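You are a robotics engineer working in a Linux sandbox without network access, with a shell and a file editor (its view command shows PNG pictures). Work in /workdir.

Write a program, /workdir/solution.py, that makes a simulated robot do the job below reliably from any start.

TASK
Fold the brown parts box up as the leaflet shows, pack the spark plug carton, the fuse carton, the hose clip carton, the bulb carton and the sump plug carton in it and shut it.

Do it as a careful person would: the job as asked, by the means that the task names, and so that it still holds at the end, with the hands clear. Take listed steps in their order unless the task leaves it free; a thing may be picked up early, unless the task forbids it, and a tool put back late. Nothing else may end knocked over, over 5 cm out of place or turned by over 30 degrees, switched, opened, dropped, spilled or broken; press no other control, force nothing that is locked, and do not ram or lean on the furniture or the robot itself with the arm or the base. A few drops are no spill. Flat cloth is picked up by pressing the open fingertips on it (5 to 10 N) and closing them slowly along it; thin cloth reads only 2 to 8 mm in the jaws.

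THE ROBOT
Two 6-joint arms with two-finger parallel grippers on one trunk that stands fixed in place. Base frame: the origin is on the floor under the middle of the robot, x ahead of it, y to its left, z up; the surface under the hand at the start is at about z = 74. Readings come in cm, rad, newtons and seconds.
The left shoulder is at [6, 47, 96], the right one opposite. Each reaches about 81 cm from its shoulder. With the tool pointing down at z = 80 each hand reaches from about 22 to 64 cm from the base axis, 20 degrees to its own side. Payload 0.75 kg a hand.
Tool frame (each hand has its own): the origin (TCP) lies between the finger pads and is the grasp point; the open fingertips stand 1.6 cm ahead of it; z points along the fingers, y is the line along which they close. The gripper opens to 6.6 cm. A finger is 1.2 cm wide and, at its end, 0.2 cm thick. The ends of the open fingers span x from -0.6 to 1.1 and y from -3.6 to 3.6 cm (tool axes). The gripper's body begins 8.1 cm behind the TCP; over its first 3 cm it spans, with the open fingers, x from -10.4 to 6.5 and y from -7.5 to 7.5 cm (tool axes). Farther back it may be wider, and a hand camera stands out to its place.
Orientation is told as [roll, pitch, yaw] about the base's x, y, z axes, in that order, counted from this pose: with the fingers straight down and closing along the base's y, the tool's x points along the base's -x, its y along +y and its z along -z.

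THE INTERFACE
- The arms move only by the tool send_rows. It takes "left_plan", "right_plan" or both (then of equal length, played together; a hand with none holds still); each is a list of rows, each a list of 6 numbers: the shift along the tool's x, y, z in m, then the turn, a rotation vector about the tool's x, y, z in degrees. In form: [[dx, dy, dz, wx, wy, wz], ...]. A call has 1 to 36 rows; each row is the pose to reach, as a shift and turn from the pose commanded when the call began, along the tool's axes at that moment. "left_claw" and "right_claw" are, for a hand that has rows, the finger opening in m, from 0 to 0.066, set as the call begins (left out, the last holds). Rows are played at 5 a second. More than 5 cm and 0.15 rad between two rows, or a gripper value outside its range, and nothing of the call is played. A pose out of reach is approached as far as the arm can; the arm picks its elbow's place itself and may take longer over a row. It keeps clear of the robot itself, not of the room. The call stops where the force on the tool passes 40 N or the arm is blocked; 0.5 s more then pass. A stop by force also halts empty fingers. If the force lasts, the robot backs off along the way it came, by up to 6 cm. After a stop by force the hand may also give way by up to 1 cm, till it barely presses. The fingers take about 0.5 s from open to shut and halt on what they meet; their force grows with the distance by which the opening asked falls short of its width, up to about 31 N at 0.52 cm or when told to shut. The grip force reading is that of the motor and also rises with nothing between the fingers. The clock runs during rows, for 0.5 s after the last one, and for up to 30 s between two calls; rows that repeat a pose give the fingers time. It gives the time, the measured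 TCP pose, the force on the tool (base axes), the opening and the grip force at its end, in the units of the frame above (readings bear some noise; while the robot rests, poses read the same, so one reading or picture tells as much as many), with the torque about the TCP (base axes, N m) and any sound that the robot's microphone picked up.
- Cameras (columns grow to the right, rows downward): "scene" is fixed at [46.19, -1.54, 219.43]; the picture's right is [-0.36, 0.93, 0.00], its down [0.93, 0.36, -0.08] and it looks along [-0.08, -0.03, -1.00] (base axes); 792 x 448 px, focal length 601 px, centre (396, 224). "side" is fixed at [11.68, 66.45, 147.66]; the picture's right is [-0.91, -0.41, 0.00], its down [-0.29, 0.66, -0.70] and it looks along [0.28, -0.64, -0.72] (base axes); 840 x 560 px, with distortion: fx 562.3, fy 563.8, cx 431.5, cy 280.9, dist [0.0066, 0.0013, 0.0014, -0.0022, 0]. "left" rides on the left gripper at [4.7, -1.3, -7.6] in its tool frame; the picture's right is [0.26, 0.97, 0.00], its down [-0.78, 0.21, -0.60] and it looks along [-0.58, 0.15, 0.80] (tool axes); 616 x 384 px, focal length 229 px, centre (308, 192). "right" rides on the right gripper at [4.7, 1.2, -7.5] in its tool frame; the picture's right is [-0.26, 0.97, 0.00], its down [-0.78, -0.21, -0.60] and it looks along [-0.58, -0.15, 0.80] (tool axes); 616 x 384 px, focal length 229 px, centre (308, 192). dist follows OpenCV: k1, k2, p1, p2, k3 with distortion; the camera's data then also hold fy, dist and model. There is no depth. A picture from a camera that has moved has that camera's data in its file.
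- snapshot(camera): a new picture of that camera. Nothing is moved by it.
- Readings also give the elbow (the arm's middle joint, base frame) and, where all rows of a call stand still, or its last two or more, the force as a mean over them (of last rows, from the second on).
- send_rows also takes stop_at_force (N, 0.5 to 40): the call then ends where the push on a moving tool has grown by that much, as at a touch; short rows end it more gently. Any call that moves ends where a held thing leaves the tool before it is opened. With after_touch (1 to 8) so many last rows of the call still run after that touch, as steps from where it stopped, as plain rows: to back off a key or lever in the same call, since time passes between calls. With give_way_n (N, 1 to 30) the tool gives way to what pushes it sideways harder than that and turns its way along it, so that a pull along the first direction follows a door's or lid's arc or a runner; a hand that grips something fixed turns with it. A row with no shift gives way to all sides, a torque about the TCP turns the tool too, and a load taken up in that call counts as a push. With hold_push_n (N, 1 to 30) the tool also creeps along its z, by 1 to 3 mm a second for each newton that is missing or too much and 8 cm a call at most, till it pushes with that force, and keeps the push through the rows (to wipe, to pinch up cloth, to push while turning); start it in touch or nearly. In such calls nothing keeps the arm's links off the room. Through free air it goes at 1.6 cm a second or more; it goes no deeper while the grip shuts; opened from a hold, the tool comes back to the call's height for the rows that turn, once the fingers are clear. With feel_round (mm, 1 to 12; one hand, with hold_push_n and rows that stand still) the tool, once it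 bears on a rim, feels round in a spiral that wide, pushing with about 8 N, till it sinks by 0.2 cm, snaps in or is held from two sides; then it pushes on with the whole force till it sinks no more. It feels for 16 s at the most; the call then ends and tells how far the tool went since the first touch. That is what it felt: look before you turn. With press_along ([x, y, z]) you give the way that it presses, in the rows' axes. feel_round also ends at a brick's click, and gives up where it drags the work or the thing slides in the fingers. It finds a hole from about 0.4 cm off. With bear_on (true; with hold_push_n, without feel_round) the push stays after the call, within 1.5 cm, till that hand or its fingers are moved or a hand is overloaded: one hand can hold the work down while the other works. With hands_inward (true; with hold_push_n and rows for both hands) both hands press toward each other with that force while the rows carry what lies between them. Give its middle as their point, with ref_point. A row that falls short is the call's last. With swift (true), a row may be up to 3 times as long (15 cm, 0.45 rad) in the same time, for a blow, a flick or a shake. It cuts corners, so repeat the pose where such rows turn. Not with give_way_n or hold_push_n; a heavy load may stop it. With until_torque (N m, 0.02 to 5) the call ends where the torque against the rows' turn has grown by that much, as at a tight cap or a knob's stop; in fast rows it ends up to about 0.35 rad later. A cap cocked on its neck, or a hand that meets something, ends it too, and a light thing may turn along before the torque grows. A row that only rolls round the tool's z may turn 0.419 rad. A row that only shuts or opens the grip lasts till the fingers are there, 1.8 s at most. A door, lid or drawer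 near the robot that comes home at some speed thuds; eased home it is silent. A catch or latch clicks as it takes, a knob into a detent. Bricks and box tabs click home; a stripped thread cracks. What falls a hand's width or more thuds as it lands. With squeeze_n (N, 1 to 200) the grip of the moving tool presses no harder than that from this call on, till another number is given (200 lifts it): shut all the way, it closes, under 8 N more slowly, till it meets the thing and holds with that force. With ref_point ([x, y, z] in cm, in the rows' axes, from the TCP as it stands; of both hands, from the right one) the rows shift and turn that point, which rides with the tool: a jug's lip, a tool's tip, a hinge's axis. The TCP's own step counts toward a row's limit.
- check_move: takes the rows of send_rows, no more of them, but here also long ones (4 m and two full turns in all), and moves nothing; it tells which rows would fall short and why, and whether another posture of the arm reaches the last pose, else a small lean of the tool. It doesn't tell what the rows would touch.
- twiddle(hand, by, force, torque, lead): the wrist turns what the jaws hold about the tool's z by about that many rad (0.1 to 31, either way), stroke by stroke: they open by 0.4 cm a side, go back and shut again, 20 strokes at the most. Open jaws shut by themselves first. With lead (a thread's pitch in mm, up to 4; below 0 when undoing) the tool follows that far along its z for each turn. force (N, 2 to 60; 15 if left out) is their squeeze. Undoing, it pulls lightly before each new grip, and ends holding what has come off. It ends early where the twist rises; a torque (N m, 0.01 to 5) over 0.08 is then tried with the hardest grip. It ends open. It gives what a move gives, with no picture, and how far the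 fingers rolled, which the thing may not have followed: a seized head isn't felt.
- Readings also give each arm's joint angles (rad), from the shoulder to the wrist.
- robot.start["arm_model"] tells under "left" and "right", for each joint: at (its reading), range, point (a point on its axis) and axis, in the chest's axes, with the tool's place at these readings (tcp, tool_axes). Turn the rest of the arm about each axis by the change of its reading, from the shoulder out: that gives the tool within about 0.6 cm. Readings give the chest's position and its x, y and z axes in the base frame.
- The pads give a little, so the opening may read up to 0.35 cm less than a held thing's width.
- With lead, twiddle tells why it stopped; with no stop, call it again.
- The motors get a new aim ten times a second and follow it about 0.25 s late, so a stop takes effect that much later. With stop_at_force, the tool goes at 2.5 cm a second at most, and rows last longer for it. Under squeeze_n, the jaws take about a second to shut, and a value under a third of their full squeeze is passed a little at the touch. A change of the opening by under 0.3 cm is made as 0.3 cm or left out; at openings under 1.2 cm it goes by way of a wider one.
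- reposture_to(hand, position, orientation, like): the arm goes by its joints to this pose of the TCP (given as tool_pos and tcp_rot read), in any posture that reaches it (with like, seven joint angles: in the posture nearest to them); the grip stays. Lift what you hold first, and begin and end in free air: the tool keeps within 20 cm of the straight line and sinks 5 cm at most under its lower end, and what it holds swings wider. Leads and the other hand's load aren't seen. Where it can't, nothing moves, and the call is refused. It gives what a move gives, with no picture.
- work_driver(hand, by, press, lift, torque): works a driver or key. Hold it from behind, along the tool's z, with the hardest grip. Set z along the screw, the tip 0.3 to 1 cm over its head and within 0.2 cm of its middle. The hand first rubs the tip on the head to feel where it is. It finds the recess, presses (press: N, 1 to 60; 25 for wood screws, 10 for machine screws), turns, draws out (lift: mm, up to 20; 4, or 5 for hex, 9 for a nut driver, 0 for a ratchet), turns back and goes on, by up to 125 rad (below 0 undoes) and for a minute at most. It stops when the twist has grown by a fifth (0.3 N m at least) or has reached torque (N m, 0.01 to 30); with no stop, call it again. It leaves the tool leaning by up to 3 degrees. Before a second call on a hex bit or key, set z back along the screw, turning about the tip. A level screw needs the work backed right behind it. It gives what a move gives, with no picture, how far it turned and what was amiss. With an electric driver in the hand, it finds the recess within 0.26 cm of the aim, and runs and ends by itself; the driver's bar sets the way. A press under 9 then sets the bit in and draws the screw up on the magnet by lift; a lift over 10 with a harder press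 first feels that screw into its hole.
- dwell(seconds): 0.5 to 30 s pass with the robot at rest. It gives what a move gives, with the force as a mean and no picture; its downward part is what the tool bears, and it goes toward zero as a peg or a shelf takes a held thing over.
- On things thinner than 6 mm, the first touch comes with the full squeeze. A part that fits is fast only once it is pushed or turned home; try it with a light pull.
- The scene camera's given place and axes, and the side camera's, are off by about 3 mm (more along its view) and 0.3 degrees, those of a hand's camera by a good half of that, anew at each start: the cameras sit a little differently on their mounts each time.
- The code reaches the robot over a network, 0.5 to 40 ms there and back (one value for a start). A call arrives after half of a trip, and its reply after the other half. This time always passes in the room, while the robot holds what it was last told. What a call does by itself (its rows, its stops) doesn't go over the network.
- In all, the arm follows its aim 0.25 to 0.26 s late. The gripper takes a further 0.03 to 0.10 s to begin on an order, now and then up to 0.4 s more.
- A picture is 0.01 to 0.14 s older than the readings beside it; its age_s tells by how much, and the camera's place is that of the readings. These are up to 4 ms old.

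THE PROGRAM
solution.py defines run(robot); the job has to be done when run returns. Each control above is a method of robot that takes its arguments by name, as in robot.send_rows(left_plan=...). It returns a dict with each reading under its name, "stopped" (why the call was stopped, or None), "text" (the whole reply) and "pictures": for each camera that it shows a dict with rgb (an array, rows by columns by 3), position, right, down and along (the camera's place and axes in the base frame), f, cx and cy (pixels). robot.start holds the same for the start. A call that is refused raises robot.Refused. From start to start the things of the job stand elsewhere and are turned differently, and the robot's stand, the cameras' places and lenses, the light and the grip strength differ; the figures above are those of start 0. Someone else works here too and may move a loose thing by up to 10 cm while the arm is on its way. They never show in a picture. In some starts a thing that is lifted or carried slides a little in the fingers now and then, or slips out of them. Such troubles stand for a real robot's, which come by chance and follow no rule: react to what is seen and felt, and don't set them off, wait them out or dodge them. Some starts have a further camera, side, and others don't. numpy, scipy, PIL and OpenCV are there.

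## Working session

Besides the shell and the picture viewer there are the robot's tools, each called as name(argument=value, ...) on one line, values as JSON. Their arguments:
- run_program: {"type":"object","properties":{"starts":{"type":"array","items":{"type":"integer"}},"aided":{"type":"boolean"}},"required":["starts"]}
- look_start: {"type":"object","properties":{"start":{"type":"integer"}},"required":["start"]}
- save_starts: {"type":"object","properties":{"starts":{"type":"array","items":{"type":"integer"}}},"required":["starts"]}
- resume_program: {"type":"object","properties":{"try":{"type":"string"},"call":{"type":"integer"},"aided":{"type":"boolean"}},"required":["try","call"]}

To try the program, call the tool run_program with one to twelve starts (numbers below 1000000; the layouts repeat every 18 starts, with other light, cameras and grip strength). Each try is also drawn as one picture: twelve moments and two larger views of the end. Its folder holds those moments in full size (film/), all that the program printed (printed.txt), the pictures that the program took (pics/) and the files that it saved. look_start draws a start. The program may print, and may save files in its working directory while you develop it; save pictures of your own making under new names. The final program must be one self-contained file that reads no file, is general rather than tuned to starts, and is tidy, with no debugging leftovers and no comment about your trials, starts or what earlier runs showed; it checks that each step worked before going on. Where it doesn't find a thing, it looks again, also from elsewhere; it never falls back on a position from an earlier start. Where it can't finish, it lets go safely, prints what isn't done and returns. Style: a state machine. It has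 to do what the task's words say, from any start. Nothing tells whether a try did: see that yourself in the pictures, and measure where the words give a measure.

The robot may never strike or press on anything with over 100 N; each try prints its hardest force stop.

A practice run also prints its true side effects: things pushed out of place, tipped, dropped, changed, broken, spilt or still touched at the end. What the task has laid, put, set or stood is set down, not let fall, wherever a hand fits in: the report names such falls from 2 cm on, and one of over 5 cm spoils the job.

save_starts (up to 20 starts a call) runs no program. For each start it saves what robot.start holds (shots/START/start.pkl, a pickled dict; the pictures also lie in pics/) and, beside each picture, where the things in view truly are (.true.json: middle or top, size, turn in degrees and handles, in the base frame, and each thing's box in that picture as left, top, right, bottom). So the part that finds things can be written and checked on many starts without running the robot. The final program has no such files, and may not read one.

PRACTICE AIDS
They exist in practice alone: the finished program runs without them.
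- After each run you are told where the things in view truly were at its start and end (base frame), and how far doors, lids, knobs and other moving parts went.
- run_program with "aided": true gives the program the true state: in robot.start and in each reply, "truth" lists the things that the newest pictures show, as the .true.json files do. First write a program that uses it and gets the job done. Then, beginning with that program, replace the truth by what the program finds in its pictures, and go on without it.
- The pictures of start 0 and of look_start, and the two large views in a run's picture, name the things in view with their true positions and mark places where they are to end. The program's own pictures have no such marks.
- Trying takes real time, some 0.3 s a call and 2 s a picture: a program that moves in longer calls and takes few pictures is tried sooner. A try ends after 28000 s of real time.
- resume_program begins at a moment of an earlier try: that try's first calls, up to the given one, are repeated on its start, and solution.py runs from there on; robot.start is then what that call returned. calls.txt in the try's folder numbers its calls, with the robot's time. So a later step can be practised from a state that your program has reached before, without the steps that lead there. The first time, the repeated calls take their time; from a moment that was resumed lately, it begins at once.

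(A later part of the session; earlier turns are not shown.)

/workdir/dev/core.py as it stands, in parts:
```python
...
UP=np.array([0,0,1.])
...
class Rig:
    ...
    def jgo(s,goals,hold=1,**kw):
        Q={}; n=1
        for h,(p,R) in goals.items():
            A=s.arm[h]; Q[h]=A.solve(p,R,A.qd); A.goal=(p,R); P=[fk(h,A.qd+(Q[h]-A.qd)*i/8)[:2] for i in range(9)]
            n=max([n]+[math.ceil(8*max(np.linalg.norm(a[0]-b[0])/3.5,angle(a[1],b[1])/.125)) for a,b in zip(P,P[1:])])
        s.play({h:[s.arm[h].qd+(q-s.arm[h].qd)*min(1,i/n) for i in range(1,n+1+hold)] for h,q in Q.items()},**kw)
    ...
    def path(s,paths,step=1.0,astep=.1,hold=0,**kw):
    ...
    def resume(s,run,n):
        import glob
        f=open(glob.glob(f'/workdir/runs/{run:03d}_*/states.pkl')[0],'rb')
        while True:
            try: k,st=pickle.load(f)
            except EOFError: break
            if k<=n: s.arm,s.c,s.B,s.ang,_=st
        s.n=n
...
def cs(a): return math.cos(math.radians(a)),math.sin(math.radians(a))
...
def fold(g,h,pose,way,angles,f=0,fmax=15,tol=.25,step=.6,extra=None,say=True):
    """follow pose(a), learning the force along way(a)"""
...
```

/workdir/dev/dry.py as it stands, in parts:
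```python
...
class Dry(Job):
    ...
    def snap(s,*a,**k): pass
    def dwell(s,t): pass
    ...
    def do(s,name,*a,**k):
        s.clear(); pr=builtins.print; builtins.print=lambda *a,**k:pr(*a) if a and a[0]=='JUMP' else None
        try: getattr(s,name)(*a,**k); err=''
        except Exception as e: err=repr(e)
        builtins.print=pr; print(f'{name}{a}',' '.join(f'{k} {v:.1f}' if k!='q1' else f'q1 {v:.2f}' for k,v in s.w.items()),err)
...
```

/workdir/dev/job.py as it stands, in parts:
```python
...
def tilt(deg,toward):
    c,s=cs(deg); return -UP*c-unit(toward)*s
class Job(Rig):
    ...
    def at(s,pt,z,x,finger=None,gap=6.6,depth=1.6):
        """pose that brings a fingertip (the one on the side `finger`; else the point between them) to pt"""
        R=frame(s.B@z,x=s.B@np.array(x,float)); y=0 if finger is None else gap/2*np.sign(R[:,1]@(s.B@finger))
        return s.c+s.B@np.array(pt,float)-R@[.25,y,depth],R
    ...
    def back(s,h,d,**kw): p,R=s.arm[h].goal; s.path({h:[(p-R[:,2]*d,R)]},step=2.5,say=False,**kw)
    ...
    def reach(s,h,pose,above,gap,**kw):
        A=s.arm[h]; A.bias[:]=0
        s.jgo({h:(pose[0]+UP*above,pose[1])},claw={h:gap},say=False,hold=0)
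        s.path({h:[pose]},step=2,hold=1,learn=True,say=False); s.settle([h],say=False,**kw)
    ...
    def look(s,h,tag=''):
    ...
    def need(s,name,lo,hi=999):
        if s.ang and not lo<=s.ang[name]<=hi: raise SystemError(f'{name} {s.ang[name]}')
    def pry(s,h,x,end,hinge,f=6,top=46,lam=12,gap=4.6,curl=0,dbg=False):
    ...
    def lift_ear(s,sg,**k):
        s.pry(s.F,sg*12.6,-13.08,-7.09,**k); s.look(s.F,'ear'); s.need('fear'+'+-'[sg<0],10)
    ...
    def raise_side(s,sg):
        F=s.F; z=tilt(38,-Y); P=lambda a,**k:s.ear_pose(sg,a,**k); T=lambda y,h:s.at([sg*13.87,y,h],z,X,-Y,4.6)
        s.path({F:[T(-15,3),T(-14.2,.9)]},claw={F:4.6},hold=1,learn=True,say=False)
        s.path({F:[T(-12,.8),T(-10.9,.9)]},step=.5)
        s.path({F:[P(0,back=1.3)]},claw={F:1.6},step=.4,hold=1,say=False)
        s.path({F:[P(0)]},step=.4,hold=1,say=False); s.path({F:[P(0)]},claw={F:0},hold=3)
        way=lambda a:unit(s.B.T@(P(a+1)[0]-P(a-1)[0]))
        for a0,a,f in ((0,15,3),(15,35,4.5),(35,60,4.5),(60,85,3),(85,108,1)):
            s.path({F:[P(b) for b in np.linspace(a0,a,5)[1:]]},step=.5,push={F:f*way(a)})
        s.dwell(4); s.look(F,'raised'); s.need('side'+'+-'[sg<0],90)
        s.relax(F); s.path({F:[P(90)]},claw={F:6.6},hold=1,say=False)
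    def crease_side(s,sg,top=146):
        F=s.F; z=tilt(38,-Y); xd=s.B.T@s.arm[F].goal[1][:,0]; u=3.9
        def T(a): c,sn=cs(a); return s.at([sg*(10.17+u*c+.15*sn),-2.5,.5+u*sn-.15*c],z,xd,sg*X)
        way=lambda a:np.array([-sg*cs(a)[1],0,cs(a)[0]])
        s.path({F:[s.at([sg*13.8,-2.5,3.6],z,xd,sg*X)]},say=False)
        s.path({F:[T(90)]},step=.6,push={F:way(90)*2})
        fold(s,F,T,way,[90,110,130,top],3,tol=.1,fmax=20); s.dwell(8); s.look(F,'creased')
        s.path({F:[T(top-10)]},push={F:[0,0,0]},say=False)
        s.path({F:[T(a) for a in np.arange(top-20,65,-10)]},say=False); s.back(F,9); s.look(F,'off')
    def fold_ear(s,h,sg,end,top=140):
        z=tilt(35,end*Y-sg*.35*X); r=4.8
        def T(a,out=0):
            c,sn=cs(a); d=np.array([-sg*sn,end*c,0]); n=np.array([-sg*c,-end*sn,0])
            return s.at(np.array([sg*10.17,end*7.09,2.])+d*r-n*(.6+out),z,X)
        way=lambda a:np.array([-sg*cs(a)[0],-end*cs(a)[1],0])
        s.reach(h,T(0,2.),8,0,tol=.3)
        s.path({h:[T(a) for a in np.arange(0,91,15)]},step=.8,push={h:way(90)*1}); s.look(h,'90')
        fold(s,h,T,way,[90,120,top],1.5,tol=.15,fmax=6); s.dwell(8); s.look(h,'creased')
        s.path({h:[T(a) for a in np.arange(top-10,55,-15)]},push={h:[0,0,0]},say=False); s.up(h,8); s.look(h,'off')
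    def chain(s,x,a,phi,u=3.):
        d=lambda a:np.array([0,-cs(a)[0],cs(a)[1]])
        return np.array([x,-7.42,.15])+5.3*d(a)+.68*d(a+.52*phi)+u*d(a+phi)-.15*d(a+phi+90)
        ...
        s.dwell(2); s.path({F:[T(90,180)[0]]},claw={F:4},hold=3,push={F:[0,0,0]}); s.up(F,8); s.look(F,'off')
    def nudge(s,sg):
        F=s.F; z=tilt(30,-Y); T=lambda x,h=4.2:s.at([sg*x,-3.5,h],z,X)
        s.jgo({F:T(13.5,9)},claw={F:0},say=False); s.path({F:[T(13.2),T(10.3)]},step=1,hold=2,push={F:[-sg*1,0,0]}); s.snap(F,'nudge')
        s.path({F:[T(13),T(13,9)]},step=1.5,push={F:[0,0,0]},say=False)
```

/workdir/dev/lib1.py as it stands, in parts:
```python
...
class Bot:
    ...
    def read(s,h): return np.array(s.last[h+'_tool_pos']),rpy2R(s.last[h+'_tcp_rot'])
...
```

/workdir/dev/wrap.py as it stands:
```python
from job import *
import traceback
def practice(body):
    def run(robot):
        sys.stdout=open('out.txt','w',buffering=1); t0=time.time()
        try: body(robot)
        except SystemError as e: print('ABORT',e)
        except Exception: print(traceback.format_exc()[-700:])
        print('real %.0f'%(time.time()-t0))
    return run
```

```bash
cd /workdir; cat runs/021*/out.txt
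```

```text
(189) l 5.7 -14.9 4.4 off 0.13 0.15 -0.03 F 0 -2 -3 g4.6
(190) l 5.9 -15.1 5.5 off 0.27 0.22 -0.07 F -1 1 -4 g1.6
(191) l 5.5 -14.7 4.7 off -0.11 -0.26 -0.02 F 1 -2 1 g1.6
(192) l 5.5 -14.6 4.7 off -0.09 -0.19 -0.01 F 4 -3 2 g0.2
[193] grip 40.0 3.8 179 0 front=25 top=10 inner=10 side+=79 side-=83 fear+=84 fear-=80 bear-=-12
(194) l 5.4 -13.8 5.0 off -0.17 0.11 0.29 F -2 -9 4 g0.2
[195] curl  front=20 top=30 inner=14
(196) l 5.4 -12.6 4.8 off -0.19 0.40 0.28 F -2 -7 4 g0.2
[197] curl  front=13 top=63 inner=13
(198) l 5.4 -11.3 4.3 off -0.19 0.68 0.33 F -5 -4 3 g0.2
[199] curl  front=10 top=90
[201] held  top=92 inner=9
[204] off  front=8 top=53 inner=1
    fit 94 213 0.47 39.88 4.00 74.25 178.7
(205) l 5.6 -20.0 3.0 off 0.02 -0.03 0.09 F 2 -1 1 g5.2
(206) l 5.8 -11.9 5.3 off 0.20 0.37 0.15 F -0 -3 -2 g5.2
[207] up  front=22 top=88 inner=6
(208) l 5.8 -9.2 5.3 off 0.23 -0.48 -0.11 F 6 -12 6 g5.2
[209] up  top=114
(210) l 5.5 -6.1 4.6 off -0.11 -0.11 0.19 F 2 -5 5 g5.2
[211] up  front=9 top=150 fear+=101 fear-=103
(212) l 5.6 -5.6 4.2 off -0.04 0.14 0.35 F -1 -4 3 g4.6
[213] curl  
(214) l 5.6 -5.4 3.8 off 0.03 0.41 0.35 F -2 -2 2 g3.9
[215] curl  
(216) l 5.9 -5.4 3.3 off 0.29 0.65 0.30 F 2 -2 3 g3.3
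[217] curl  front=6 top=152 fear+=98 fear-=99
(218) l 6.0 -5.6 3.0 off 0.44 0.75 0.25 F 1 -1 5 g2.6
[219] curl  
(220) l 6.1 -5.8 2.7 off 0.54 0.77 0.16 F 2 -1 4 g2.0
[221] curl  fear+=100 fear-=101
(222) l 6.3 -6.1 2.6 off 0.66 0.76 0.19 F 1 -2 3 g1.4
[223] curl  
(224) l 6.2 -6.4 2.6 off 0.60 0.65 0.18 F 3 -2 2 g0.2
[225] shut  front=-0 fear+=94 fear-=94
(227) l 5.9 -6.7 2.6 off 0.33 0.35 0.21 F 1 0 3 g4.0
[229] off  front=9 top=92 inner=2 fear+=84 fear-=80
    fit 117 208 0.55 39.98 3.77 74.12 179.3
[230]   
real 140
```

```bash
cd /workdir; python - <<'E'
s=open('dev/job.py').read()
a=s.index("    def chain"); b=s.index("    def nudge")
s=s[:a]+'''    def chain(s,x,c,u=3.,n=-.15):
        d=lambda a:np.array([0,-cs(a)[0],cs(a)[1]]); a=np.cumsum(c)
        return np.array([x,-7.42,.15])+5.3*d(a[0])+.68*d(a[1])+u*d(a[2])+n*d(a[2]+90)
    def raise_front(s,x=5.6):
        F=s.F; z=tilt(45,-Y); T=lambda p:s.at(p,z,X,-Y,4.6)
        G=lambda c,back=0:s.at(s.chain(x,c,2.9+back,0),tilt(90-sum(c),-Y),X,depth=1.2)
        via=lambda a,b,n=3:[G(np.array(a)+(np.array(b)-a)*k/n) for k in range(1,n+1)]
        s.jgo({F:T([x,-20.5,4])},claw={F:4.6},say=False); s.path({F:[T([x,-19.5,.9])]},hold=1,learn=True,say=False)
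        s.path({F:[T([x,-17.6,.8]),T(s.chain(x,(14,5,5),3.7))]},step=.5,push={F:[0,1.5,0]},say=False); c=(32,7,6)
        s.path({F:[G(c,1.2)]},claw={F:1.6},step=.5,hold=1,say=False)
        s.path({F:[G(c)]},step=.4,hold=1,push={F:[0,0,0]},say=False); s.path({F:[G(c)]},claw={F:0},hold=3); s.snap(F,'grip')
        up=(87,6,5); s.path({F:via(c,up,5)},step=.7,push={F:[0,2,0]}); s.dwell(4); s.snap(F,'up')
        over=(50,54,12); s.path({F:via(up,(62,25,13))+via((62,25,13),over)},step=.4,push={F:[0,2,-4]}); s.dwell(3); s.snap(F,'over')
        c=(50,27,2); s.path({F:via(over,c)},push={F:[0,0,0]},say=False); s.path({F:[G(c,1),G(c,5)]},claw={F:4},step=1,say=False); s.look(F,'off')
    def roll_front(s,x=5.6,u=3.):
        F=s.F; low=np.array([x,-7.57,5.45-u]); first=(90,50,12)
        def T(c,out=0,dz=0):
            d=s.chain(x,c if c[0]==90 else first,u)-low; gap=np.linalg.norm(d); lam=max(0,math.degrees(math.atan2(d[2],d[1])))
            return s.at(s.chain(x,c,u)-Y*out+UP*dz,tilt(lam,-Y),X,Y,gap),gap
        c=(48,24,2); P,gap=T(c,3); s.path({F:[T(c,7,6)[0],T(c,6,1)[0],P]},claw={F:gap},step=2,hold=1)
        s.path({F:[T(c)[0] for c in (c,(60,30,4),(70,35,6),(80,42,9),first)]},step=.7,push={F:[0,2,-2]}); s.snap(F,'up')
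        for c in ((70,13),(88,15),(95,28),(95,42),(93,58),(91,72),(90,82)):
            P,gap=T((90,*c)); s.path({F:[P]},claw={F:gap},step=.6,astep=.06,hold=1,push={F:[0,3,-5]}); s.snap(F,'curl')
        P=T((90,90,90))[0]; s.path({F:[P]},claw={F:0},hold=5,push={F:[0,3,-1]}); s.snap(F,'shut')
        s.dwell(2); s.path({F:[P]},claw={F:4},hold=3,push={F:[0,0,0]}); s.up(F,8); s.look(F,'off')
'''+s[b:]
open('dev/job.py','w').write(s)
E
cat > solution.py <<'E'
import sys; sys.path.insert(0,'/workdir/dev')
from wrap import *
@practice
def run(robot):
    g=Job(robot); g.resume(20,186)
    g.raise_front(); g.need('top',12); g.roll_front()
    g.snap('side')
E
cd dev; cat > t.py <<'E'
from dry import *
g=Dry(state=(20,186))
g.do('raise_front'); g.do('roll_front')
E
python t.py
```

```text
raise_front() apart 2.1 low 3.3 plat 10.3 leaf 39.7 q1 0.74 roll 1.0 q4 0.6 wall 6.1 
roll_front() apart 2.1 low 3.5 plat 10.2 leaf 39.2 q1 0.63 roll 1.2 q4 0.5 wall 5.7 
```

resume_program(try="020_start2", call=186, aided=true)

```text
start 2: the program ran to its end; ended at 323 s after 16 calls; force stops 0; side effects: kit box is still touched; picture: runs/022_start2/film.png
truly, at the start (base frame, cm): brown parts box middle [41.0, 2.0, 74.1], turned 172.0 degrees; spark plug carton middle [27.0, 41.8, 75.1], turned 19.0 degrees; brown parts box inside top [40.9, 1.8, 74.3], turned 172.0 degrees; fuse carton middle [42.8, 44.6, 75.0], turned 35.0 degrees; hose clip carton middle [54.2, 31.7, 75.2], turned 151.0 degrees; bulb carton middle [44.2, -41.0, 75.1], turned -85.0 degrees; sump plug carton middle [33.6, -35.9, 75.1], turned 161.0 degrees; brown parts box back wall middle [39.5, -8.0, 74.1], turned to -0.0 degrees (shut 90.0, open 0.0); brown parts box right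 back ear middle [26.9, -6.1, 74.1], turned to 0.0 degrees (shut 90.0, open 0.0); brown parts box right side middle [28.3, 3.8, 74.1], turned to 0.0 degrees (shut 90.0, open 0.0); brown parts box lid middle [38.2, -17.5, 74.1], turned to -0.0 degrees (shut 90.0, open 0.0); brown parts box right lid wing middle [26.5, -16.1, 74.1], turned to 0.0 degrees (shut 90.0, open 0.0); brown parts box inner wall middle [43.3, 17.8, 74.1], turned to -0.0 degrees (shut 90.0, open 0.0); brown parts box right front ear middle [29.7, 13.7, 74.1], turned to -0.0 degrees (shut 90.0, open 0.0); brown parts box wall top middle [42.9, 14.9, 74.1], turned to -0.0 degrees (shut 90.0, open 0.0); brown parts box left back ear middle [52.2, -9.8, 74.1], turned to 0.0 degrees (shut 90.0, open 0.0)
truly, at the end (base frame, cm): brown parts box middle [40.0, 3.8, 74.1], turned 179.0 degrees; spark plug carton middle [27.0, 41.8, 75.1], turned 19.0 degrees; brown parts box inside top [40.0, 3.6, 74.3], turned 179.0 degrees; fuse carton middle [42.8, 44.6, 75.0], turned 35.0 degrees; hose clip carton middle [54.2, 31.7, 75.2], turned 151.0 degrees; bulb carton middle [44.2, -41.0, 75.1], turned -85.0 degrees; sump plug carton middle [33.6, -35.9, 75.1], turned 161.0 degrees; brown parts box back wall middle [39.8, -6.3, 74.1], turned to 0.2 degrees (shut 90.0, open 0.0); brown parts box inner wall middle [40.2, 15.9, 81.1], turned to 22.5 degrees (shut 90.0, open 0.0); brown parts box left side middle [50.6, 3.6, 76.8], turned to 80.6 degrees (shut 90.0, open 0.0); brown parts box wall top middle [40.2, 15.1, 78.3], turned to 7.5 degrees (shut 90.0, open 0.0); brown parts box right side middle [29.4, 4.0, 76.8], turned to 79.0 degrees (shut 90.0, open 0.0); brown parts box right front ear middle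 [32.3, 11.3, 77.3], turned to 84.3 degrees (shut 90.0, open 0.0); brown parts box left back ear middle [51.0, -6.3, 76.7], turned to -11.4 degrees (shut 90.0, open 0.0); brown parts box front wall middle [40.2, 13.0, 76.1], turned to 46.6 degrees (shut 90.0, open 0.0); brown parts box left front ear middle [47.9, 11.2, 77.2], turned to 80.2 degrees (shut 90.0, open 0.0)
truly, parts that move: brown parts box back wall turns from 90 (shut) to 0 (open) degrees: -0 at the start, -0 to 0.2 on the way, 0.2 at the end; brown parts box right back ear turns from 90 (shut) to 0 (open) degrees: 0 at the start, -0.6 to 0 on the way, -0.6 at the end; brown parts box right side turns from 90 (shut) to 0 (open) degrees: 0 at the start, 0 to 79 on the way, 79 at the end; brown parts box lid turns from 90 (shut) to 0 (open) degrees: -0 at the start, -0 to -0 on the way, -0 at the end; brown parts box right lid wing turns from 90 (shut) to 0 (open) degrees: 0 at the start, 0 to 0 on the way, 0 at the end; brown parts box inner wall turns from 90 (shut) to 0 (open) degrees: -0 at the start, -0.2 to 44.3 on the way, 22.5 at the end; brown parts box right front ear turns from 90 (shut) to 0 (open) degrees: -0 at the start, -0 to 88.5 on the way, 84.3 at the end; brown parts box wall top turns from 90 (shut) to 0 (open) degrees: -0 at the start, -0.5 to 18.8 on the way, 7.5 at the end
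```

```bash
cd /workdir; cat runs/022*/out.txt
```

```text
(192) l 5.5 -14.5 5.1 off -0.07 -0.25 -0.04 F 5 -5 3 g0.2
[193] grip 40.0 3.8 179 0 front=28 top=8 inner=8 side+=79 side-=83 fear+=84 fear-=80 bear-=-12
(194) l 5.4 -7.2 8.9 off -0.16 0.07 0.30 F -1 -4 2 g0.2
[196] up  front=86 top=6 inner=6 side-=81 fear+=88 fear-=89
(197) l 5.4 -9.4 7.5 off -0.15 0.12 0.39 F 0 -5 8 g0.2
[199] over  front=52 top=19 inner=44 fear+=84 fear-=80
[202] off  front=47 top=8 inner=22
    fit 116 219 0.38 39.93 3.88 74.26 178.9
ABORT top 7.5
real 74
```

```bash
cd /workdir; cat > solution.py <<'E'
import sys; sys.path.insert(0,'/workdir/dev')
from wrap import *
@practice
def run(robot):
    g=Job(robot); g.resume(22,202)
    g.roll_front()
    g.snap('side')
E
```

```text
(no output)
```

resume_program(try="022_start2", call=202, aided=true)

```text
start 2: the program ran to its end; ended at 349 s after 25 calls; force stops 0; side effects: kit box is still touched; picture: runs/023_start2/film.png
truly, at the start (base frame, cm): brown parts box middle [41.0, 2.0, 74.1], turned 172.0 degrees; spark plug carton middle [27.0, 41.8, 75.1], turned 19.0 degrees; brown parts box inside top [40.9, 1.8, 74.3], turned 172.0 degrees; fuse carton middle [42.8, 44.6, 75.0], turned 35.0 degrees; hose clip carton middle [54.2, 31.7, 75.2], turned 151.0 degrees; bulb carton middle [44.2, -41.0, 75.1], turned -85.0 degrees; sump plug carton middle [33.6, -35.9, 75.1], turned 161.0 degrees; brown parts box back wall middle [39.5, -8.0, 74.1], turned to -0.0 degrees (shut 90.0, open 0.0); brown parts box right back ear middle [26.9, -6.1, 74.1], turned to 0.0 degrees (shut 90.0, open 0.0); brown parts box right side middle [28.3, 3.8, 74.1], turned to 0.0 degrees (shut 90.0, open 0.0); brown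 parts box lid middle [38.2, -17.5, 74.1], turned to -0.0 degrees (shut 90.0, open 0.0); brown parts box right lid wing middle [26.5, -16.1, 74.1], turned to 0.0 degrees (shut 90.0, open 0.0); brown parts box inner wall middle [43.3, 17.8, 74.1], turned to -0.0 degrees (shut 90.0, open 0.0); brown parts box right front ear middle [29.7, 13.7, 74.1], turned to -0.0 degrees (shut 90.0, open 0.0); brown parts box wall top middle [42.9, 14.9, 74.1], turned to -0.0 degrees (shut 90.0, open 0.0); brown parts box left back ear middle [52.2, -9.8, 74.1], turned to 0.0 degrees (shut 90.0, open 0.0)
truly, at the end (base frame, cm): brown parts box middle [40.4, 2.6, 74.1], turned 180.0 degrees; spark plug carton middle [27.0, 41.8, 75.1], turned 19.0 degrees; brown parts box inside top [40.4, 2.4, 74.3], turned 180.0 degrees; fuse carton middle [42.8, 44.6, 75.0], turned 35.0 degrees; hose clip carton middle [54.2, 31.7, 75.2], turned 151.0 degrees; bulb carton middle [44.2, -41.0, 75.1], turned -85.0 degrees; sump plug carton middle [33.6, -35.9, 75.1], turned 161.0 degrees; brown parts box inner wall middle [40.4, 12.4, 81.5], turned to 40.3 degrees (shut 90.0, open 0.0); brown parts box back wall middle [40.4, -7.5, 74.2], turned to 0.1 degrees (shut 90.0, open 0.0); brown parts box right front ear middle [32.8, 10.0, 77.2], turned to 84.3 degrees (shut 90.0, open 0.0); brown parts box wall top middle [40.4, 13.2, 78.8], turned to 16.5 degrees (shut 90.0, open 0.0); brown parts box left side middle [51.0, 2.6, 76.8], turned to 80.4 degrees (shut 90.0, open 0.0); brown parts box right side middle [29.9, 2.6, 76.8], turned to 81.7 degrees (shut 90.0, open 0.0); brown parts box front wall middle [40.4, 11.6, 76.3], turned to 53.9 degrees (shut 90.0, open 0.0); brown parts box left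 front ear middle [48.2, 10.1, 77.2], turned to 80.6 degrees (shut 90.0, open 0.0); brown parts box left back ear middle [51.6, -7.4, 76.7], turned to -11.4 degrees (shut 90.0, open 0.0)
truly, parts that move: brown parts box back wall turns from 90 (shut) to 0 (open) degrees: -0 at the start, -0 to 0.2 on the way, 0.1 at the end; brown parts box right back ear turns from 90 (shut) to 0 (open) degrees: 0 at the start, -0.6 to 0 on the way, -0.6 at the end; brown parts box right side turns from 90 (shut) to 0 (open) degrees: 0 at the start, 0 to 82.1 on the way, 81.7 at the end; brown parts box lid turns from 90 (shut) to 0 (open) degrees: -0 at the start, -0 to -0 on the way, -0 at the end; brown parts box right lid wing turns from 90 (shut) to 0 (open) degrees: 0 at the start, 0 to 0 on the way, 0 at the end; brown parts box inner wall turns from 90 (shut) to 0 (open) degrees: -0 at the start, -0.2 to 71.8 on the way, 40.3 at the end; brown parts box right front ear turns from 90 (shut) to 0 (open) degrees: -0 at the start, -0 to 125 on the way, 84.3 at the end; brown parts box wall top turns from 90 (shut) to 0 (open) degrees: -0 at the start, -0.5 to 35.9 on the way, 16.5 at the end
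```

```bash
cd /workdir; cat runs/023*/out.txt
```

```text
(203) l 5.6 -16.7 5.2 off 0.00 0.05 0.09 F 1 -1 2 g6.0
(204) l 5.8 -6.0 5.0 off 0.23 -0.01 0.09 F 3 -6 5 g6.0
[205] up 40.0 3.8 179 0 front=94 top=20 inner=41 side+=79 side-=79 fear+=111 fear-=113 bear-=-11
(206) l 5.8 -5.5 4.6 off 0.15 0.22 0.28 F -1 -4 2 g5.3
[207] curl  top=35 inner=46 fear+=119 fear-=119
   !! ['stopped in row 3 (left hand): the held thing left the tool; the commanded pose is now the measured one']
(209) l 5.3 -4.9 5.0 off -0.28 0.74 1.26 F 5 -11 20 g4.4
[210] curl 40.2 3.3 180 0 inner=48 fear+=125 fear-=121
(211) l 5.2 -4.4 5.4 off -0.41 1.45 2.25 F 4 -9 25 g3.8
[212] curl 40.3 2.9 180 0 inner=52
(213) l 5.1 -4.4 5.6 off -0.47 1.71 2.73 F 5 -11 33 g3.5
[214] curl  top=29 inner=60 fear+=123
(215) l 5.2 -4.3 5.8 off -0.44 2.04 3.11 F 7 -9 32 g3.3
[216] curl  top=26 inner=64
(217) l 5.2 -4.3 5.9 off -0.45 2.35 3.33 F 6 -8 33 g3.1
[218] curl 40.3 2.8 180 0 top=20 inner=71 fear-=120
(219) l 5.1 -4.3 5.9 off -0.47 2.58 3.47 F 5 -7 34 g3.0
[220] curl 40.4 2.8 180 0 side+=81
(221) l 5.1 -4.4 6.0 off -0.47 2.71 3.54 F 3 -5 32 g2.9
[222] shut  
(224) l 5.1 -4.6 5.9 off -0.49 2.45 3.44 F 5 -3 30 g4.0
[226] off 40.4 2.6 180 0 front=55 top=16 inner=40 fear+=84 fear-=81
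[227]   
real 78
```

```bash
cd /workdir; python - <<'E'
s=open('dev/job.py').read()
a=s.index("    def roll_front"); b=s.index("    def nudge")
s=s[:a]+'''    def roll_front(s,x=5.6,u=3.):
        F=s.F; first=(80,25,42)
        def T(c,out=0,dz=0):
            e=c if c[0]>=first[0] else first; co,sn=cs(e[0]); slack=.15+.3*(180-e[1]-e[2])/110
            d=s.chain(x,e,u)-[x,-7.42-2.3*co-slack*sn,.15+2.3*sn]; gap=np.linalg.norm(d); lam=max(0,math.degrees(math.atan2(d[2],d[1])))
            return s.at(s.chain(x,c,u)-Y*out+UP*dz,tilt(min(lam,60),-Y),X,Y,gap),gap
        c=(47,8,20); P,gap=T(c,3); s.path({F:[T(c,7,6)[0],T(c,6,1)[0],P]},claw={F:gap},step=2,hold=1,say=False)
        s.path({F:[T(c)[0] for c in (c,(60,12,28),(72,18,36),first)]},step=.7,push={F:[0,1.5,-2]}); s.snap(F,'up')
        for c in ((80,40,50),(81,55,55),(83,68,62),(85,78,70),(87,85,78),(89,88,84)):
            P,gap=T(c); s.path({F:[P]},claw={F:gap},step=.5,astep=.06,hold=1,push={F:[0,1.5,-5]}); s.snap(F,'curl')
            if s.arm[F].F[2]>22: raise SystemError('jam')
        P=T((90,90,90))[0]; s.path({F:[P]},claw={F:0},hold=5,push={F:[0,2,-1]}); s.snap(F,'shut')
        s.dwell(2); s.path({F:[P]},claw={F:4},hold=3,push={F:[0,0,0]}); s.up(F,8); s.look(F,'off')
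'''+s[b:]
open('dev/job.py','w').write(s)
E
cd dev;  cat > t.py <<'E'
from dry import *
g=Dry(state=(22,202))
g.do('roll_front')
E
python t.py
```

```text
roll_front() apart 2.3 low 2.8 plat 10.0 leaf 39.7 q1 0.63 roll 1.2 q4 0.5 wall 5.7 
```

resume_program(try="022_start2", call=202, aided=true)

```text
start 2: the program ran to its end; ended at 338 s after 13 calls; force stops 1, the hardest at 40 N; side effects: kit box front is still touched; kit box roll is still touched; kit box inner is still touched; picture: runs/024_start2/film.png
truly, at the start (base frame, cm): brown parts box middle [41.0, 2.0, 74.1], turned 172.0 degrees; spark plug carton middle [27.0, 41.8, 75.1], turned 19.0 degrees; brown parts box inside top [40.9, 1.8, 74.3], turned 172.0 degrees; fuse carton middle [42.8, 44.6, 75.0], turned 35.0 degrees; hose clip carton middle [54.2, 31.7, 75.2], turned 151.0 degrees; bulb carton middle [44.2, -41.0, 75.1], turned -85.0 degrees; sump plug carton middle [33.6, -35.9, 75.1], turned 161.0 degrees; brown parts box back wall middle [39.5, -8.0, 74.1], turned to -0.0 degrees (shut 90.0, open 0.0); brown parts box right back ear middle [26.9, -6.1, 74.1], turned to 0.0 degrees (shut 90.0, open 0.0); brown parts box right side middle [28.3, 3.8, 74.1], turned to 0.0 degrees (shut 90.0, open 0.0); brown parts box lid middle [38.2, -17.5, 74.1], turned to -0.0 degrees (shut 90.0, open 0.0); brown parts box right lid wing middle [26.5, -16.1, 74.1], turned to 0.0 degrees (shut 90.0, open 0.0); brown parts box inner wall middle [43.3, 17.8, 74.1], turned to -0.0 degrees (shut 90.0, open 0.0); brown parts box right front ear middle [29.7, 13.7, 74.1], turned to -0.0 degrees (shut 90.0, open 0.0); brown parts box wall top middle [42.9, 14.9, 74.1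], turned to -0.0 degrees (shut 90.0, open 0.0); brown parts box left back ear middle [52.2, -9.8, 74.1], turned to 0.0 degrees (shut 90.0, open 0.0)
truly, at the end (base frame, cm): brown parts box middle [40.4, 2.9, 74.1], turned 180.0 degrees; spark plug carton middle [27.0, 41.8, 75.1], turned 19.0 degrees; brown parts box inside top [40.4, 2.8, 74.3], turned 180.0 degrees; fuse carton middle [42.8, 44.6, 75.0], turned 35.0 degrees; hose clip carton middle [54.2, 31.7, 75.2], turned 151.0 degrees; bulb carton middle [44.2, -41.0, 75.1], turned -85.0 degrees; sump plug carton middle [33.6, -35.9, 75.1], turned 161.0 degrees; brown parts box right front ear middle [32.7, 9.3, 77.2], turned to 104.4 degrees (shut 90.0, open 0.0); brown parts box wall top middle [40.5, 9.9, 79.7], turned to 30.9 degrees (shut 90.0, open 0.0); brown parts box inner wall middle [40.5, 7.2, 79.7], turned to 62.6 degrees (shut 90.0, open 0.0); brown parts box front wall middle [40.5, 10.2, 76.8], turned to 92.3 degrees (shut 90.0, open 0.0); brown parts box back wall middle [40.3, -7.1, 74.1], turned to 0.1 degrees (shut 90.0, open 0.0); brown parts box right side middle [29.9, 3.0, 76.8], turned to 81.0 degrees (shut 90.0, open 0.0); brown parts box left side middle [51.0, 2.9, 76.8], turned to 80.9 degrees (shut 90.0, open 0.0); brown parts box left front ear middle [48.2, 9.3, 77.2], turned to 103.5 degrees (shut 90.0, open 0.0); brown parts box left back ear middle [51.5, -7.1, 76.7], turned to -11.4 degrees (shut 90.0, open 0.0)
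truly, parts that move: brown parts box back wall turns from 90 (shut) to 0 (open) degrees: -0 at the start, -0 to 0.2 on the way, 0.1 at the end; brown parts box right back ear turns from 90 (shut) to 0 (open) degrees: 0 at the start, 0 to 0 on the way, 0 at the end; brown parts box right side turns from 90 (shut) to 0 (open) degrees: 0 at the start, 0 to 81 on the way, 81 at the end; brown parts box lid turns from 90 (shut) to 0 (open) degrees: -0 at the start, -0 to -0 on the way, -0 at the end; brown parts box right lid wing turns from 90 (shut) to 0 (open) degrees: 0 at the start, 0 to 0 on the way, 0 at the end; brown parts box inner wall turns from 90 (shut) to 0 (open) degrees: -0 at the start, -0 to 62.6 on the way, 62.6 at the end; brown parts box right front ear turns from 90 (shut) to 0 (open) degrees: -0 at the start, -0 to 108 on the way, 104.4 at the end; brown parts box wall top turns from 90 (shut) to 0 (open) degrees: -0 at the start, -0 to 35.2 on the way, 30.9 at the end
```

```bash
cd /workdir; cat runs/024*/out.txt
```

```text
(204) l 5.8 -7.2 5.3 off 0.21 0.03 0.07 F 2 -4 5 g6.0
[205] up 40.0 3.8 179 0 front=91 top=13 inner=32 side+=79 side-=80 fear+=92 fear-=92 bear-=-11
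(206) l 5.8 -6.6 4.9 off 0.21 0.09 0.36 F 1 -3 5 g5.3
[207] curl  front=93 top=22 inner=43 fear+=108 fear-=108
(208) l 5.7 -6.3 4.8 off 0.09 0.14 0.91 F 4 -8 12 g4.5
[209] curl  top=35 inner=47
(210) l 5.5 -6.0 5.3 off -0.13 0.45 1.93 F 8 -13 21 g3.8
[211] curl  inner=51
   !! ['stopped in row 4 (left hand): the force on the tool passed its limit at 40 N (the readings are from after the stop); the commanded pose is now the measured one']
(212) l 5.4 -5.7 5.4 off 0.00 -0.00 -0.00 F -1 -1 2 g3.5
[213] curl 40.0 3.7 179 0 top=33 inner=57 fear+=105 fear-=103
(214) l 4.9 -5.2 5.9 off -0.69 1.60 3.32 F 7 -11 35 g2.0
[215] curl 40.4 2.9 180 0 top=31 inner=63 side+=81
ABORT jam
real 40
```

```bash
cd /workdir; python - <<'E'
s=open('dev/job.py').read()
s=s.replace("def crease_side(s,sg,top=146):","def crease_side(s,sg,top=158):")
s=s.replace("fold(s,F,T,way,[90,110,130,top],3,tol=.1,fmax=20); s.dwell(8); s.look(F,'creased')",
"""for a0,a,f in ((90,125,3),(125,145,6),(145,top,10),(top,top,14)):
            s.path({F:[T(b) for b in np.linspace(a0,a,4)[1:]]},step=.5,hold=1,push={F:way(a)*f},say=a>140)
            if a>140: s.snap(F,'over')
        s.dwell(7); s.snap(F,'creased')""")
s=s.replace("s.path({F:[P(b) for b in np.linspace(a0,a,5)[1:]]},step=.5,push={F:f*way(a)})","s.path({F:[P(b) for b in np.linspace(a0,a,5)[1:]]},step=.5,push={F:f*way(a)},say=False)")
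s=s.replace("fold(s,h,T,way,[90,120,top],1.5,tol=.15,fmax=6); s.dwell(8); s.look(h,'creased')","s.path({h:[T(a) for a in np.linspace(100,top,4)]},step=.8,hold=1,push={h:way(top)*.5}); s.dwell(8); s.snap(h,'creased')")
s=s.replace("push={h:way(90)*1}); s.look(h,'90')","push={h:way(90)*1},say=False)")
open('dev/job.py','w').write(s)
E
cat > solution.py <<'E'
import sys; sys.path.insert(0,'/workdir/dev')
from wrap import *
@practice
def run(robot):
    g=Job(robot); g.resume(19,86)
    g.crease_side(1); g.lift_ear(-1); g.raise_side(-1); g.crease_side(-1)
    for sg in (-1,1): g.fold_ear(g.F,sg,-1)
    g.need('side+',85); g.need('side-',85)
    g.pry(g.F,0,-18.57,-7.42,top=33,curl=.6); g.look(g.F,'pried'); g.need('front',3)
    g.raise_front(); g.roll_front()
    g.snap('side')
E
sed -n 83,88p runs/019*/calls.txt
```

```text
83 133.6 s dwell
84 133.6 s snapshot
85 134.8 s send_rows
86 136.6 s send_rows
87 138.3 s send_rows
88 140.1 s send_rows
```

resume_program(try="019_start2", call=86, aided=true)

```text
start 2: the program ran to its end; ended at 275 s after 81 calls; force stops 1, the hardest at 50 N; side effects: kit box is still touched; picture: runs/025_start2/film.png
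truly, at the start (base frame, cm): brown parts box middle [41.0, 2.0, 74.1], turned 172.0 degrees; spark plug carton middle [27.0, 41.8, 75.1], turned 19.0 degrees; brown parts box inside top [40.9, 1.8, 74.3], turned 172.0 degrees; fuse carton middle [42.8, 44.6, 75.0], turned 35.0 degrees; hose clip carton middle [54.2, 31.7, 75.2], turned 151.0 degrees; bulb carton middle [44.2, -41.0, 75.1], turned -85.0 degrees; sump plug carton middle [33.6, -35.9, 75.1], turned 161.0 degrees; brown parts box back wall middle [39.5, -8.0, 74.1], turned to -0.0 degrees (shut 90.0, open 0.0); brown parts box right back ear middle [26.9, -6.1, 74.1], turned to 0.0 degrees (shut 90.0, open 0.0); brown parts box right side middle [28.3, 3.8, 74.1], turned to 0.0 degrees (shut 90.0, open 0.0); brown parts box lid middle [38.2, -17.5, 74.1], turned to -0.0 degrees (shut 90.0, open 0.0); brown parts box right lid wing middle [26.5, -16.1, 74.1], turned to 0.0 degrees (shut 90.0, open 0.0); brown parts box inner wall middle [43.3, 17.8, 74.1], turned to -0.0 degrees (shut 90.0, open 0.0); brown parts box right front ear middle [29.7, 13.7, 74.1], turned to -0.0 degrees (shut 90.0, open 0.0); brown parts box wall top middle [42.9, 14.9, 74.1], turned to -0.0 degrees (shut 90.0, open 0.0); brown parts box left back ear middle [52.2, -9.8, 74.1], turned to 0.0 degrees (shut 90.0, open 0.0)
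truly, at the end (base frame, cm): brown parts box middle [40.3, 3.6, 74.1], turned 180.0 degrees; spark plug carton middle [27.0, 41.8, 75.1], turned 19.0 degrees; brown parts box inside top [40.3, 3.4, 74.3], turned 180.0 degrees; fuse carton middle [42.8, 44.6, 75.0], turned 35.0 degrees; hose clip carton middle [54.2, 31.7, 75.2], turned 151.0 degrees; bulb carton middle [44.2, -41.0, 75.1], turned -85.0 degrees; sump plug carton middle [33.6, -35.9, 75.1], turned 161.0 degrees; brown parts box back wall middle [40.3, -6.5, 74.2], turned to 0.1 degrees (shut 90.0, open 0.0); brown parts box left side middle [50.3, 3.6, 76.8], turned to 94.5 degrees (shut 90.0, open 0.0); brown parts box right front ear middle [28.2, 13.1, 76.6], turned to -34.1 degrees (shut 90.0, open 0.0); brown parts box right side middle [29.8, 3.6, 76.8], turned to 82.6 degrees (shut 90.0, open 0.0); brown parts box front wall middle [40.3, 13.7, 74.2], turned to 0.6 degrees (shut 90.0, open 0.0); brown parts box wall top middle [40.3, 16.7, 74.2], turned to 0.5 degrees (shut 90.0, open 0.0); brown parts box left back ear middle [52.2, -5.7, 76.9], turned to -41.5 degrees (shut 90.0, open 0.0); brown parts box inner wall middle [40.3, 19.6, 74.3], turned to -0.0 degrees (shut 90.0, open 0.0); brown parts box right back ear middle [28.1, -5.8, 76.5], turned to -37.7 degrees (shut 90.0, open 0.0)
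truly, parts that move: brown parts box back wall turns from 90 (shut) to 0 (open) degrees: -0 at the start, -0 to 0.1 on the way, 0.1 at the end; brown parts box right back ear turns from 90 (shut) to 0 (open) degrees: 0 at the start, -67.4 to 0.2 on the way, -37.7 at the end; brown parts box right side turns from 90 (shut) to 0 (open) degrees: 0 at the start, 0 to 157.5 on the way, 82.6 at the end; brown parts box lid turns from 90 (shut) to 0 (open) degrees: -0 at the start, -0.1 to -0 on the way, -0.1 at the end; brown parts box right lid wing turns from 90 (shut) to 0 (open) degrees: 0 at the start, 0 to 0 on the way, 0 at the end; brown parts box inner wall turns from 90 (shut) to 0 (open) degrees: -0 at the start, -0 to -0 on the way, -0 at the end; brown parts box right front ear turns from 90 (shut) to 0 (open) degrees: -0 at the start, -61.1 to 51 on the way, -34.1 at the end; brown parts box wall top turns from 90 (shut) to 0 (open) degrees: -0 at the start, -0 to 0.7 on the way, 0.5 at the end
```

```bash
cd /workdir; cat runs/025*/out.txt
```

```text
(88) l 6.7 -2.8 4.3 off -0.28 -0.28 -0.07 F 3 -1 1 g6.6
(90) l 3.6 -2.8 2.9 off -0.16 -0.29 0.07 F 7 -3 10 g6.6
[91] over 40.0 3.9 179 0 side+=142 fear+=-15 bear+=-13
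(92) l 3.2 -2.8 2.4 off -0.10 -0.30 0.30 F 8 -5 19 g6.6
[93] over  side+=150 fear+=-40 bear+=-39
(94) l 3.0 -2.8 2.0 off -0.31 -0.32 -0.09 F 7 0 14 g6.6
[95] over  side+=157 fear+=-61 bear+=-66
[97] creased  bear+=-67
[101] off  side+=93 fear+=-34 bear+=-37
[115] ear 40.1 3.8 178 0 fear-=22
(117) l -13.9 -9.2 2.3 off -0.01 -0.13 0.02 F 4 -3 1 g4.6
(120) l -14.0 -7.8 1.2 off -0.10 0.05 0.09 F 3 -2 4 g0.2
[127] raised 40.0 3.8 179 0 side-=107 fear-=-21
    fit 24 295 0.25 40.30 4.01 73.84 178.7
(131) l -6.7 -2.2 4.3 off 0.34 0.26 -0.12 F -6 2 -2 g6.6
(133) l -4.1 -2.4 3.4 off -0.35 0.14 0.53 F -9 3 3 g6.6
[134] over  side-=138 fear-=-7 bear-=-6
(135) l -3.7 -2.4 2.9 off -0.42 0.13 0.80 F -4 -1 16 g6.6
[136] over  side-=146 fear-=-26 bear-=-24
(137) l -3.5 -2.4 2.5 off -0.18 0.11 0.43 F -7 -2 16 g6.6
[138] over  side-=153 fear-=-48 bear-=-48
[140] creased  side-=160 fear-=-70 bear-=-75
[144] off  side-=95 fear-=-39 bear-=-42
(150) l -6.7 -3.8 2.2 off -0.06 0.03 0.24 F 1 -1 2 g0.0
[152] creased  
[155] off  
   !! ['stopped in row 5 (left hand): the force on the tool passed its limit at 50 N (the readings are from after the stop); the commanded pose is now the measured one']
(162) l 6.7 -3.6 2.2 off 0.10 0.18 0.16 F 2 -1 2 g0.0
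[164] creased 40.3 3.6 180 0 side+=83
[167] off  
    fit 154 369 0.51 40.37 3.65 74.00 -180.0
ABORT side+ 82.6
real 188
```

```bash
cd /workdir; python - <<'E'
s=open('dev/job.py').read()
a=s.index("        for a0,a,f in ((90,125,3)"); b=s.index("        s.path({F:[T(top-10)]}")
s=s[:a]+'''        for a0,a,f in ((90,125,3),(125,top,7)): s.path({F:[T(b) for b in np.linspace(a0,a,4)[1:]]},step=.5,hold=1,push={F:way(a)*f},say=False)
        for k in range(4):
            s.snap(F,'over'); short=150.5-s.ang['side'+'+-'[sg<0]]
            if short<1.5: break
            top+=min(short,5)*.8; f+=min(short,5)*.45; s.path({F:[T(top)]},step=.2,hold=2,push={F:way(top)*f})
        s.dwell(7); s.snap(F,'creased')
'''+s[b:]
s=s.replace("def crease_side(s,sg,top=158):","def crease_side(s,sg,top=152):")
a=s.index("    def fold_ear"); b=s.index("    def chain")
s=s[:a]+'''    def fold_ear(s,h,sg,end,top=143):
        def T(a,out=0):
            c,sn=cs(a); d=np.array([-sg*sn,end*c,0]); n=np.array([-sg*c,-end*sn,0]); k=np.clip((a+10)/60,0,1)
            return s.at(np.array([sg*10.17,end*7.09,3.6-1.8*k])+d*4.5-n*(.6+out),tilt(12+23*k,end*Y-sg*.35*k*X),X)
        s.reach(h,T(-50,.8),7,0,tol=.3); c,sn=cs(top)
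        s.path({h:[T(a) for a in np.r_[-40:top:15,top]]},step=.9,hold=1,push={h:[-sg*c*.5,-end*sn*.5,0]}); s.dwell(8); s.snap(h,'creased')
        s.path({h:[T(a) for a in np.arange(top-10,55,-15)]},push={h:[0,0,0]},say=False); s.up(h,8); s.look(h,'off')
'''+s[b:]
open('dev/job.py','w').write(s)
E
cd dev;  cat > t.py <<'E'
from dry import *
g=Dry(state=(25,144))
for sg in (-1,1): g.do('fold_ear',g.F,sg,-1)
E
python t.py
```

```text
fold_ear('left', -1, -1) apart 3.5 low 4.6 plat 19.5 leaf 55.6 q1 1.01 roll 1.4 q4 0.4 wall 2.2 
fold_ear('left', 1, -1) apart 3.5 low 4.6 plat 2.7 leaf 42.1 q1 0.64 roll 0.8 q4 0.5 wall 3.0 
```

resume_program(try="019_start2", call=86, aided=true)

```text
start 2: the program ran to its end; ended at 289 s after 85 calls; force stops 0; side effects: kit box is still touched; picture: runs/026_start2/film.png
truly, at the start (base frame, cm): brown parts box middle [41.0, 2.0, 74.1], turned 172.0 degrees; spark plug carton middle [27.0, 41.8, 75.1], turned 19.0 degrees; brown parts box inside top [40.9, 1.8, 74.3], turned 172.0 degrees; fuse carton middle [42.8, 44.6, 75.0], turned 35.0 degrees; hose clip carton middle [54.2, 31.7, 75.2], turned 151.0 degrees; bulb carton middle [44.2, -41.0, 75.1], turned -85.0 degrees; sump plug carton middle [33.6, -35.9, 75.1], turned 161.0 degrees; brown parts box back wall middle [39.5, -8.0, 74.1], turned to -0.0 degrees (shut 90.0, open 0.0); brown parts box right back ear middle [26.9, -6.1, 74.1], turned to 0.0 degrees (shut 90.0, open 0.0); brown parts box right side middle [28.3, 3.8, 74.1], turned to 0.0 degrees (shut 90.0, open 0.0); brown parts box lid middle [38.2, -17.5, 74.1], turned to -0.0 degrees (shut 90.0, open 0.0); brown parts box right lid wing middle [26.5, -16.1, 74.1], turned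 to 0.0 degrees (shut 90.0, open 0.0); brown parts box inner wall middle [43.3, 17.8, 74.1], turned to -0.0 degrees (shut 90.0, open 0.0); brown parts box right front ear middle [29.7, 13.7, 74.1], turned to -0.0 degrees (shut 90.0, open 0.0); brown parts box wall top middle [42.9, 14.9, 74.1], turned to -0.0 degrees (shut 90.0, open 0.0); brown parts box left back ear middle [52.2, -9.8, 74.1], turned to 0.0 degrees (shut 90.0, open 0.0)
truly, at the end (base frame, cm): brown parts box middle [42.5, 2.1, 74.1], turned 176.0 degrees; spark plug carton middle [27.0, 41.8, 75.1], turned 19.0 degrees; brown parts box inside top [42.5, 1.9, 74.3], turned 176.0 degrees; fuse carton middle [42.8, 44.6, 75.0], turned 35.0 degrees; hose clip carton middle [54.2, 31.7, 75.2], turned 151.0 degrees; bulb carton middle [44.2, -41.0, 75.1], turned -85.0 degrees; sump plug carton middle [33.6, -35.9, 75.1], turned 161.0 degrees; brown parts box back wall middle [41.8, -7.9, 74.1], turned to 0.1 degrees (shut 90.0, open 0.0); brown parts box inner wall middle [43.6, 18.0, 74.9], turned to 13.2 degrees (shut 90.0, open 0.0); brown parts box wall top middle [43.4, 15.2, 74.2], turned to 0.7 degrees (shut 90.0, open 0.0); brown parts box left side middle [52.4, 1.4, 76.8], turned to 94.4 degrees (shut 90.0, open 0.0); brown parts box front wall middle [43.2, 12.2, 74.2], turned to 0.5 degrees (shut 90.0, open 0.0); brown parts box right side middle [32.0, 2.8, 76.8], turned to 81.6 degrees (shut 90.0, open 0.0); brown parts box left back ear middle [53.7, -8.0, 76.9], turned to -40.1 degrees (shut 90.0, open 0.0); brown parts box left front ear middle [53.1, 11.4, 76.8], turned to -0.6 degrees (shut 90.0, open 0.0); brown parts box right back ear middle [29.8, -6.6, 76.5], turned to -32.4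 degrees (shut 90.0, open 0.0)
truly, parts that move: brown parts box back wall turns from 90 (shut) to 0 (open) degrees: -0 at the start, -0 to 2 on the way, 0.1 at the end; brown parts box right back ear turns from 90 (shut) to 0 (open) degrees: 0 at the start, -61.7 to 0.2 on the way, -32.4 at the end; brown parts box right side turns from 90 (shut) to 0 (open) degrees: 0 at the start, 0 to 155.8 on the way, 81.6 at the end; brown parts box lid turns from 90 (shut) to 0 (open) degrees: -0 at the start, -0.2 to -0 on the way, -0.2 at the end; brown parts box right lid wing turns from 90 (shut) to 0 (open) degrees: 0 at the start, 0 to 0 on the way, 0 at the end; brown parts box inner wall turns from 90 (shut) to 0 (open) degrees: -0 at the start, -0 to 31.3 on the way, 13.2 at the end; brown parts box right front ear turns from 90 (shut) to 0 (open) degrees: -0 at the start, -60.4 to 14.9 on the way, 3.7 at the end; brown parts box wall top turns from 90 (shut) to 0 (open) degrees: -0 at the start, -0 to 15.5 on the way, 0.7 at the end
```

```bash
cd /workdir; cat runs/026*/out.txt
```

```text
(88) l 6.7 -2.8 4.4 off -0.29 -0.28 -0.03 F 3 -1 1 g6.6
[91] over 40.0 3.9 179 0 side+=146 fear+=-25 bear+=-24
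(92) l 3.3 -2.8 2.4 off -0.12 -0.34 0.11 F 7 -3 13 g6.6
[93] over  side+=152 fear+=-46 bear+=-45
[95] creased  side+=156 fear+=-60 bear+=-62
[99] off  side+=92 fear+=-32 bear+=-33
[113] ear 40.0 3.8 179 0 fear-=24
(115) l -13.9 -9.1 2.3 off -0.02 0.01 -0.02 F 3 -1 2 g4.6
(118) l -14.0 -7.8 1.3 off -0.12 0.03 0.18 F 4 -3 3 g0.2
[125] raised  side-=107 fear-=-21
    fit 24 290 0.16 40.24 4.09 73.85 178.7
(129) l -6.7 -2.2 4.3 off 0.30 0.29 -0.14 F -6 2 -4 g6.6
[132] over  side-=143 fear-=-18 bear-=-16
(133) l -3.7 -2.3 2.9 off -0.33 0.15 0.64 F -4 -3 15 g6.6
[134] over  side-=147 fear-=-30 bear-=-29
(135) l -3.6 -2.4 2.7 off -0.26 0.12 0.59 F -6 -1 15 g6.6
[136] over  side-=151 fear-=-42 bear-=-41
[138] creased  side-=159 fear-=-69 bear-=-73
[142] off  side-=94 fear-=-38 bear-=-40
(145) l -8.3 -4.5 2.6 off -1.32 -0.60 0.82 F -1 -3 5 g0.0
[147] creased  side-=145 fear-=-26
[150] off  side-=94 fear-=-0
(153) l 7.6 -6.0 1.1 off 0.64 -2.15 -0.67 F 15 -29 21 g0.0
[155] creased 42.4 2.0 177 2 front=-7 top=5 back=2 side+=119 fear+=15
[158] off 42.5 2.1 176 0 front=-0 top=1 back=0 side+=92 fear+=4
[171] pried  inner=13 side+=82
ABORT front 0.5
real 285
```

```bash
cd /workdir; python - <<'E'
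s=open('dev/job.py').read()
a=s.index("        for a0,a,f in ((90,125,3)"); b=s.index("    def chain")
s=s[:a]+'''        for a0,a,f in ((90,125,3),(125,top,10)): s.path({F:[T(b) for b in np.linspace(a0,a,4)[1:]]},step=.5,hold=1,push={F:way(a)*f},say=False)
        s.dwell(9); s.snap(F,'creased')
        s.path({F:[T(top-10)]},push={F:[0,0,0]},say=False)
        s.path({F:[T(a) for a in np.arange(top-20,65,-10)]},say=False); s.snap(F,'sprung')
        def E(e,lam=30,h=1.8,v=3.2):
            c,sn=cs(e); d=np.array([-sg*sn,-c,0]); return s.at(np.array([sg*10.17,-7.09,h])+d*v,tilt(lam,d),d)
        s.path({F:[s.at([sg*10.8,-5,3.4],z,xd),E(-15,20,2.6)]},say=False); s.path({F:[E(-10,20,2.2)]},claw={F:1.5},hold=1,say=False)
        s.path({F:[E(e) for e in range(10,91,20)]},hold=3); s.snap(F,'turned')
        s.path({F:[E(e) for e in (70,50)]},say=False); s.back(F,8,claw={F:3}); s.look(F,'off')
    def fold_ear(s,h,sg,end,top=145,first=20):
        def T(a,out=0):
            c,sn=cs(a); d=np.array([-sg*sn,end*c,0]); n=np.array([-sg*c,-end*sn,0])
            return s.at(np.array([sg*10.17,end*7.09,1.3])+d*4.8-n*(.6+out),tilt(35,end*Y-sg*.35*X),X)
        s.reach(h,T(first,1.5),8,0,tol=.3); c,sn=cs(top)
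        s.path({h:[T(a) for a in np.r_[first:top:15,top]]},step=.9,hold=1,push={h:[-sg*c*.5,-end*sn*.5,0]}); s.dwell(8); s.snap(h,'creased')
        s.path({h:[T(a) for a in np.arange(top-10,55,-15)]},push={h:[0,0,0]},say=False); s.up(h,8); s.look(h,'off')
'''+s[b:]
s=s.replace("def crease_side(s,sg,top=152):","def crease_side(s,sg,top=150):")
open('dev/job.py','w').write(s)
E
cd dev;  cat > t.py <<'E'
from dry import *
g=Dry(state=(19,86))
g.do('crease_side',1); g.do('lift_ear',-1); g.do('raise_side',-1); g.do('crease_side',-1)
for sg in (-1,1): g.do('fold_ear',g.F,sg,-1)
E
python t.py; cd ..; sed -i "s/    g.need('side+',85); g.need('side-',85)/    g.need('side+',83); g.need('side-',83); g.need('fear+',70); g.need('fear-',70)/" solution.py
```

```text
crease_side(1,) apart 0.2 low 3.9 plat 3.0 leaf 38.5 q1 0.88 roll 2.5 q4 0.3 wall 0.5 
lift_ear(-1,) apart 9.0 low 7.7 plat 16.1 leaf 55.9 q1 0.94 roll 2.0 q4 1.0 wall 4.7 
raise_side(-1,) apart 9.8 low 3.4 plat 24.4 leaf 59.1 q1 0.96 roll 2.2 q4 0.8 wall 5.4 
crease_side(-1,) apart 0.2 low 5.5 plat 17.4 leaf 52.8 q1 0.90 roll 1.7 q4 0.2 wall 0.5 
fold_ear('left', -1, -1) apart 2.9 low 4.1 plat 18.4 leaf 51.7 q1 0.76 roll 0.4 q4 0.4 wall 1.6 
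fold_ear('left', 1, -1) apart 2.9 low 4.1 plat 7.1 leaf 42.6 q1 0.66 roll 0.5 q4 0.6 wall 2.4 
```

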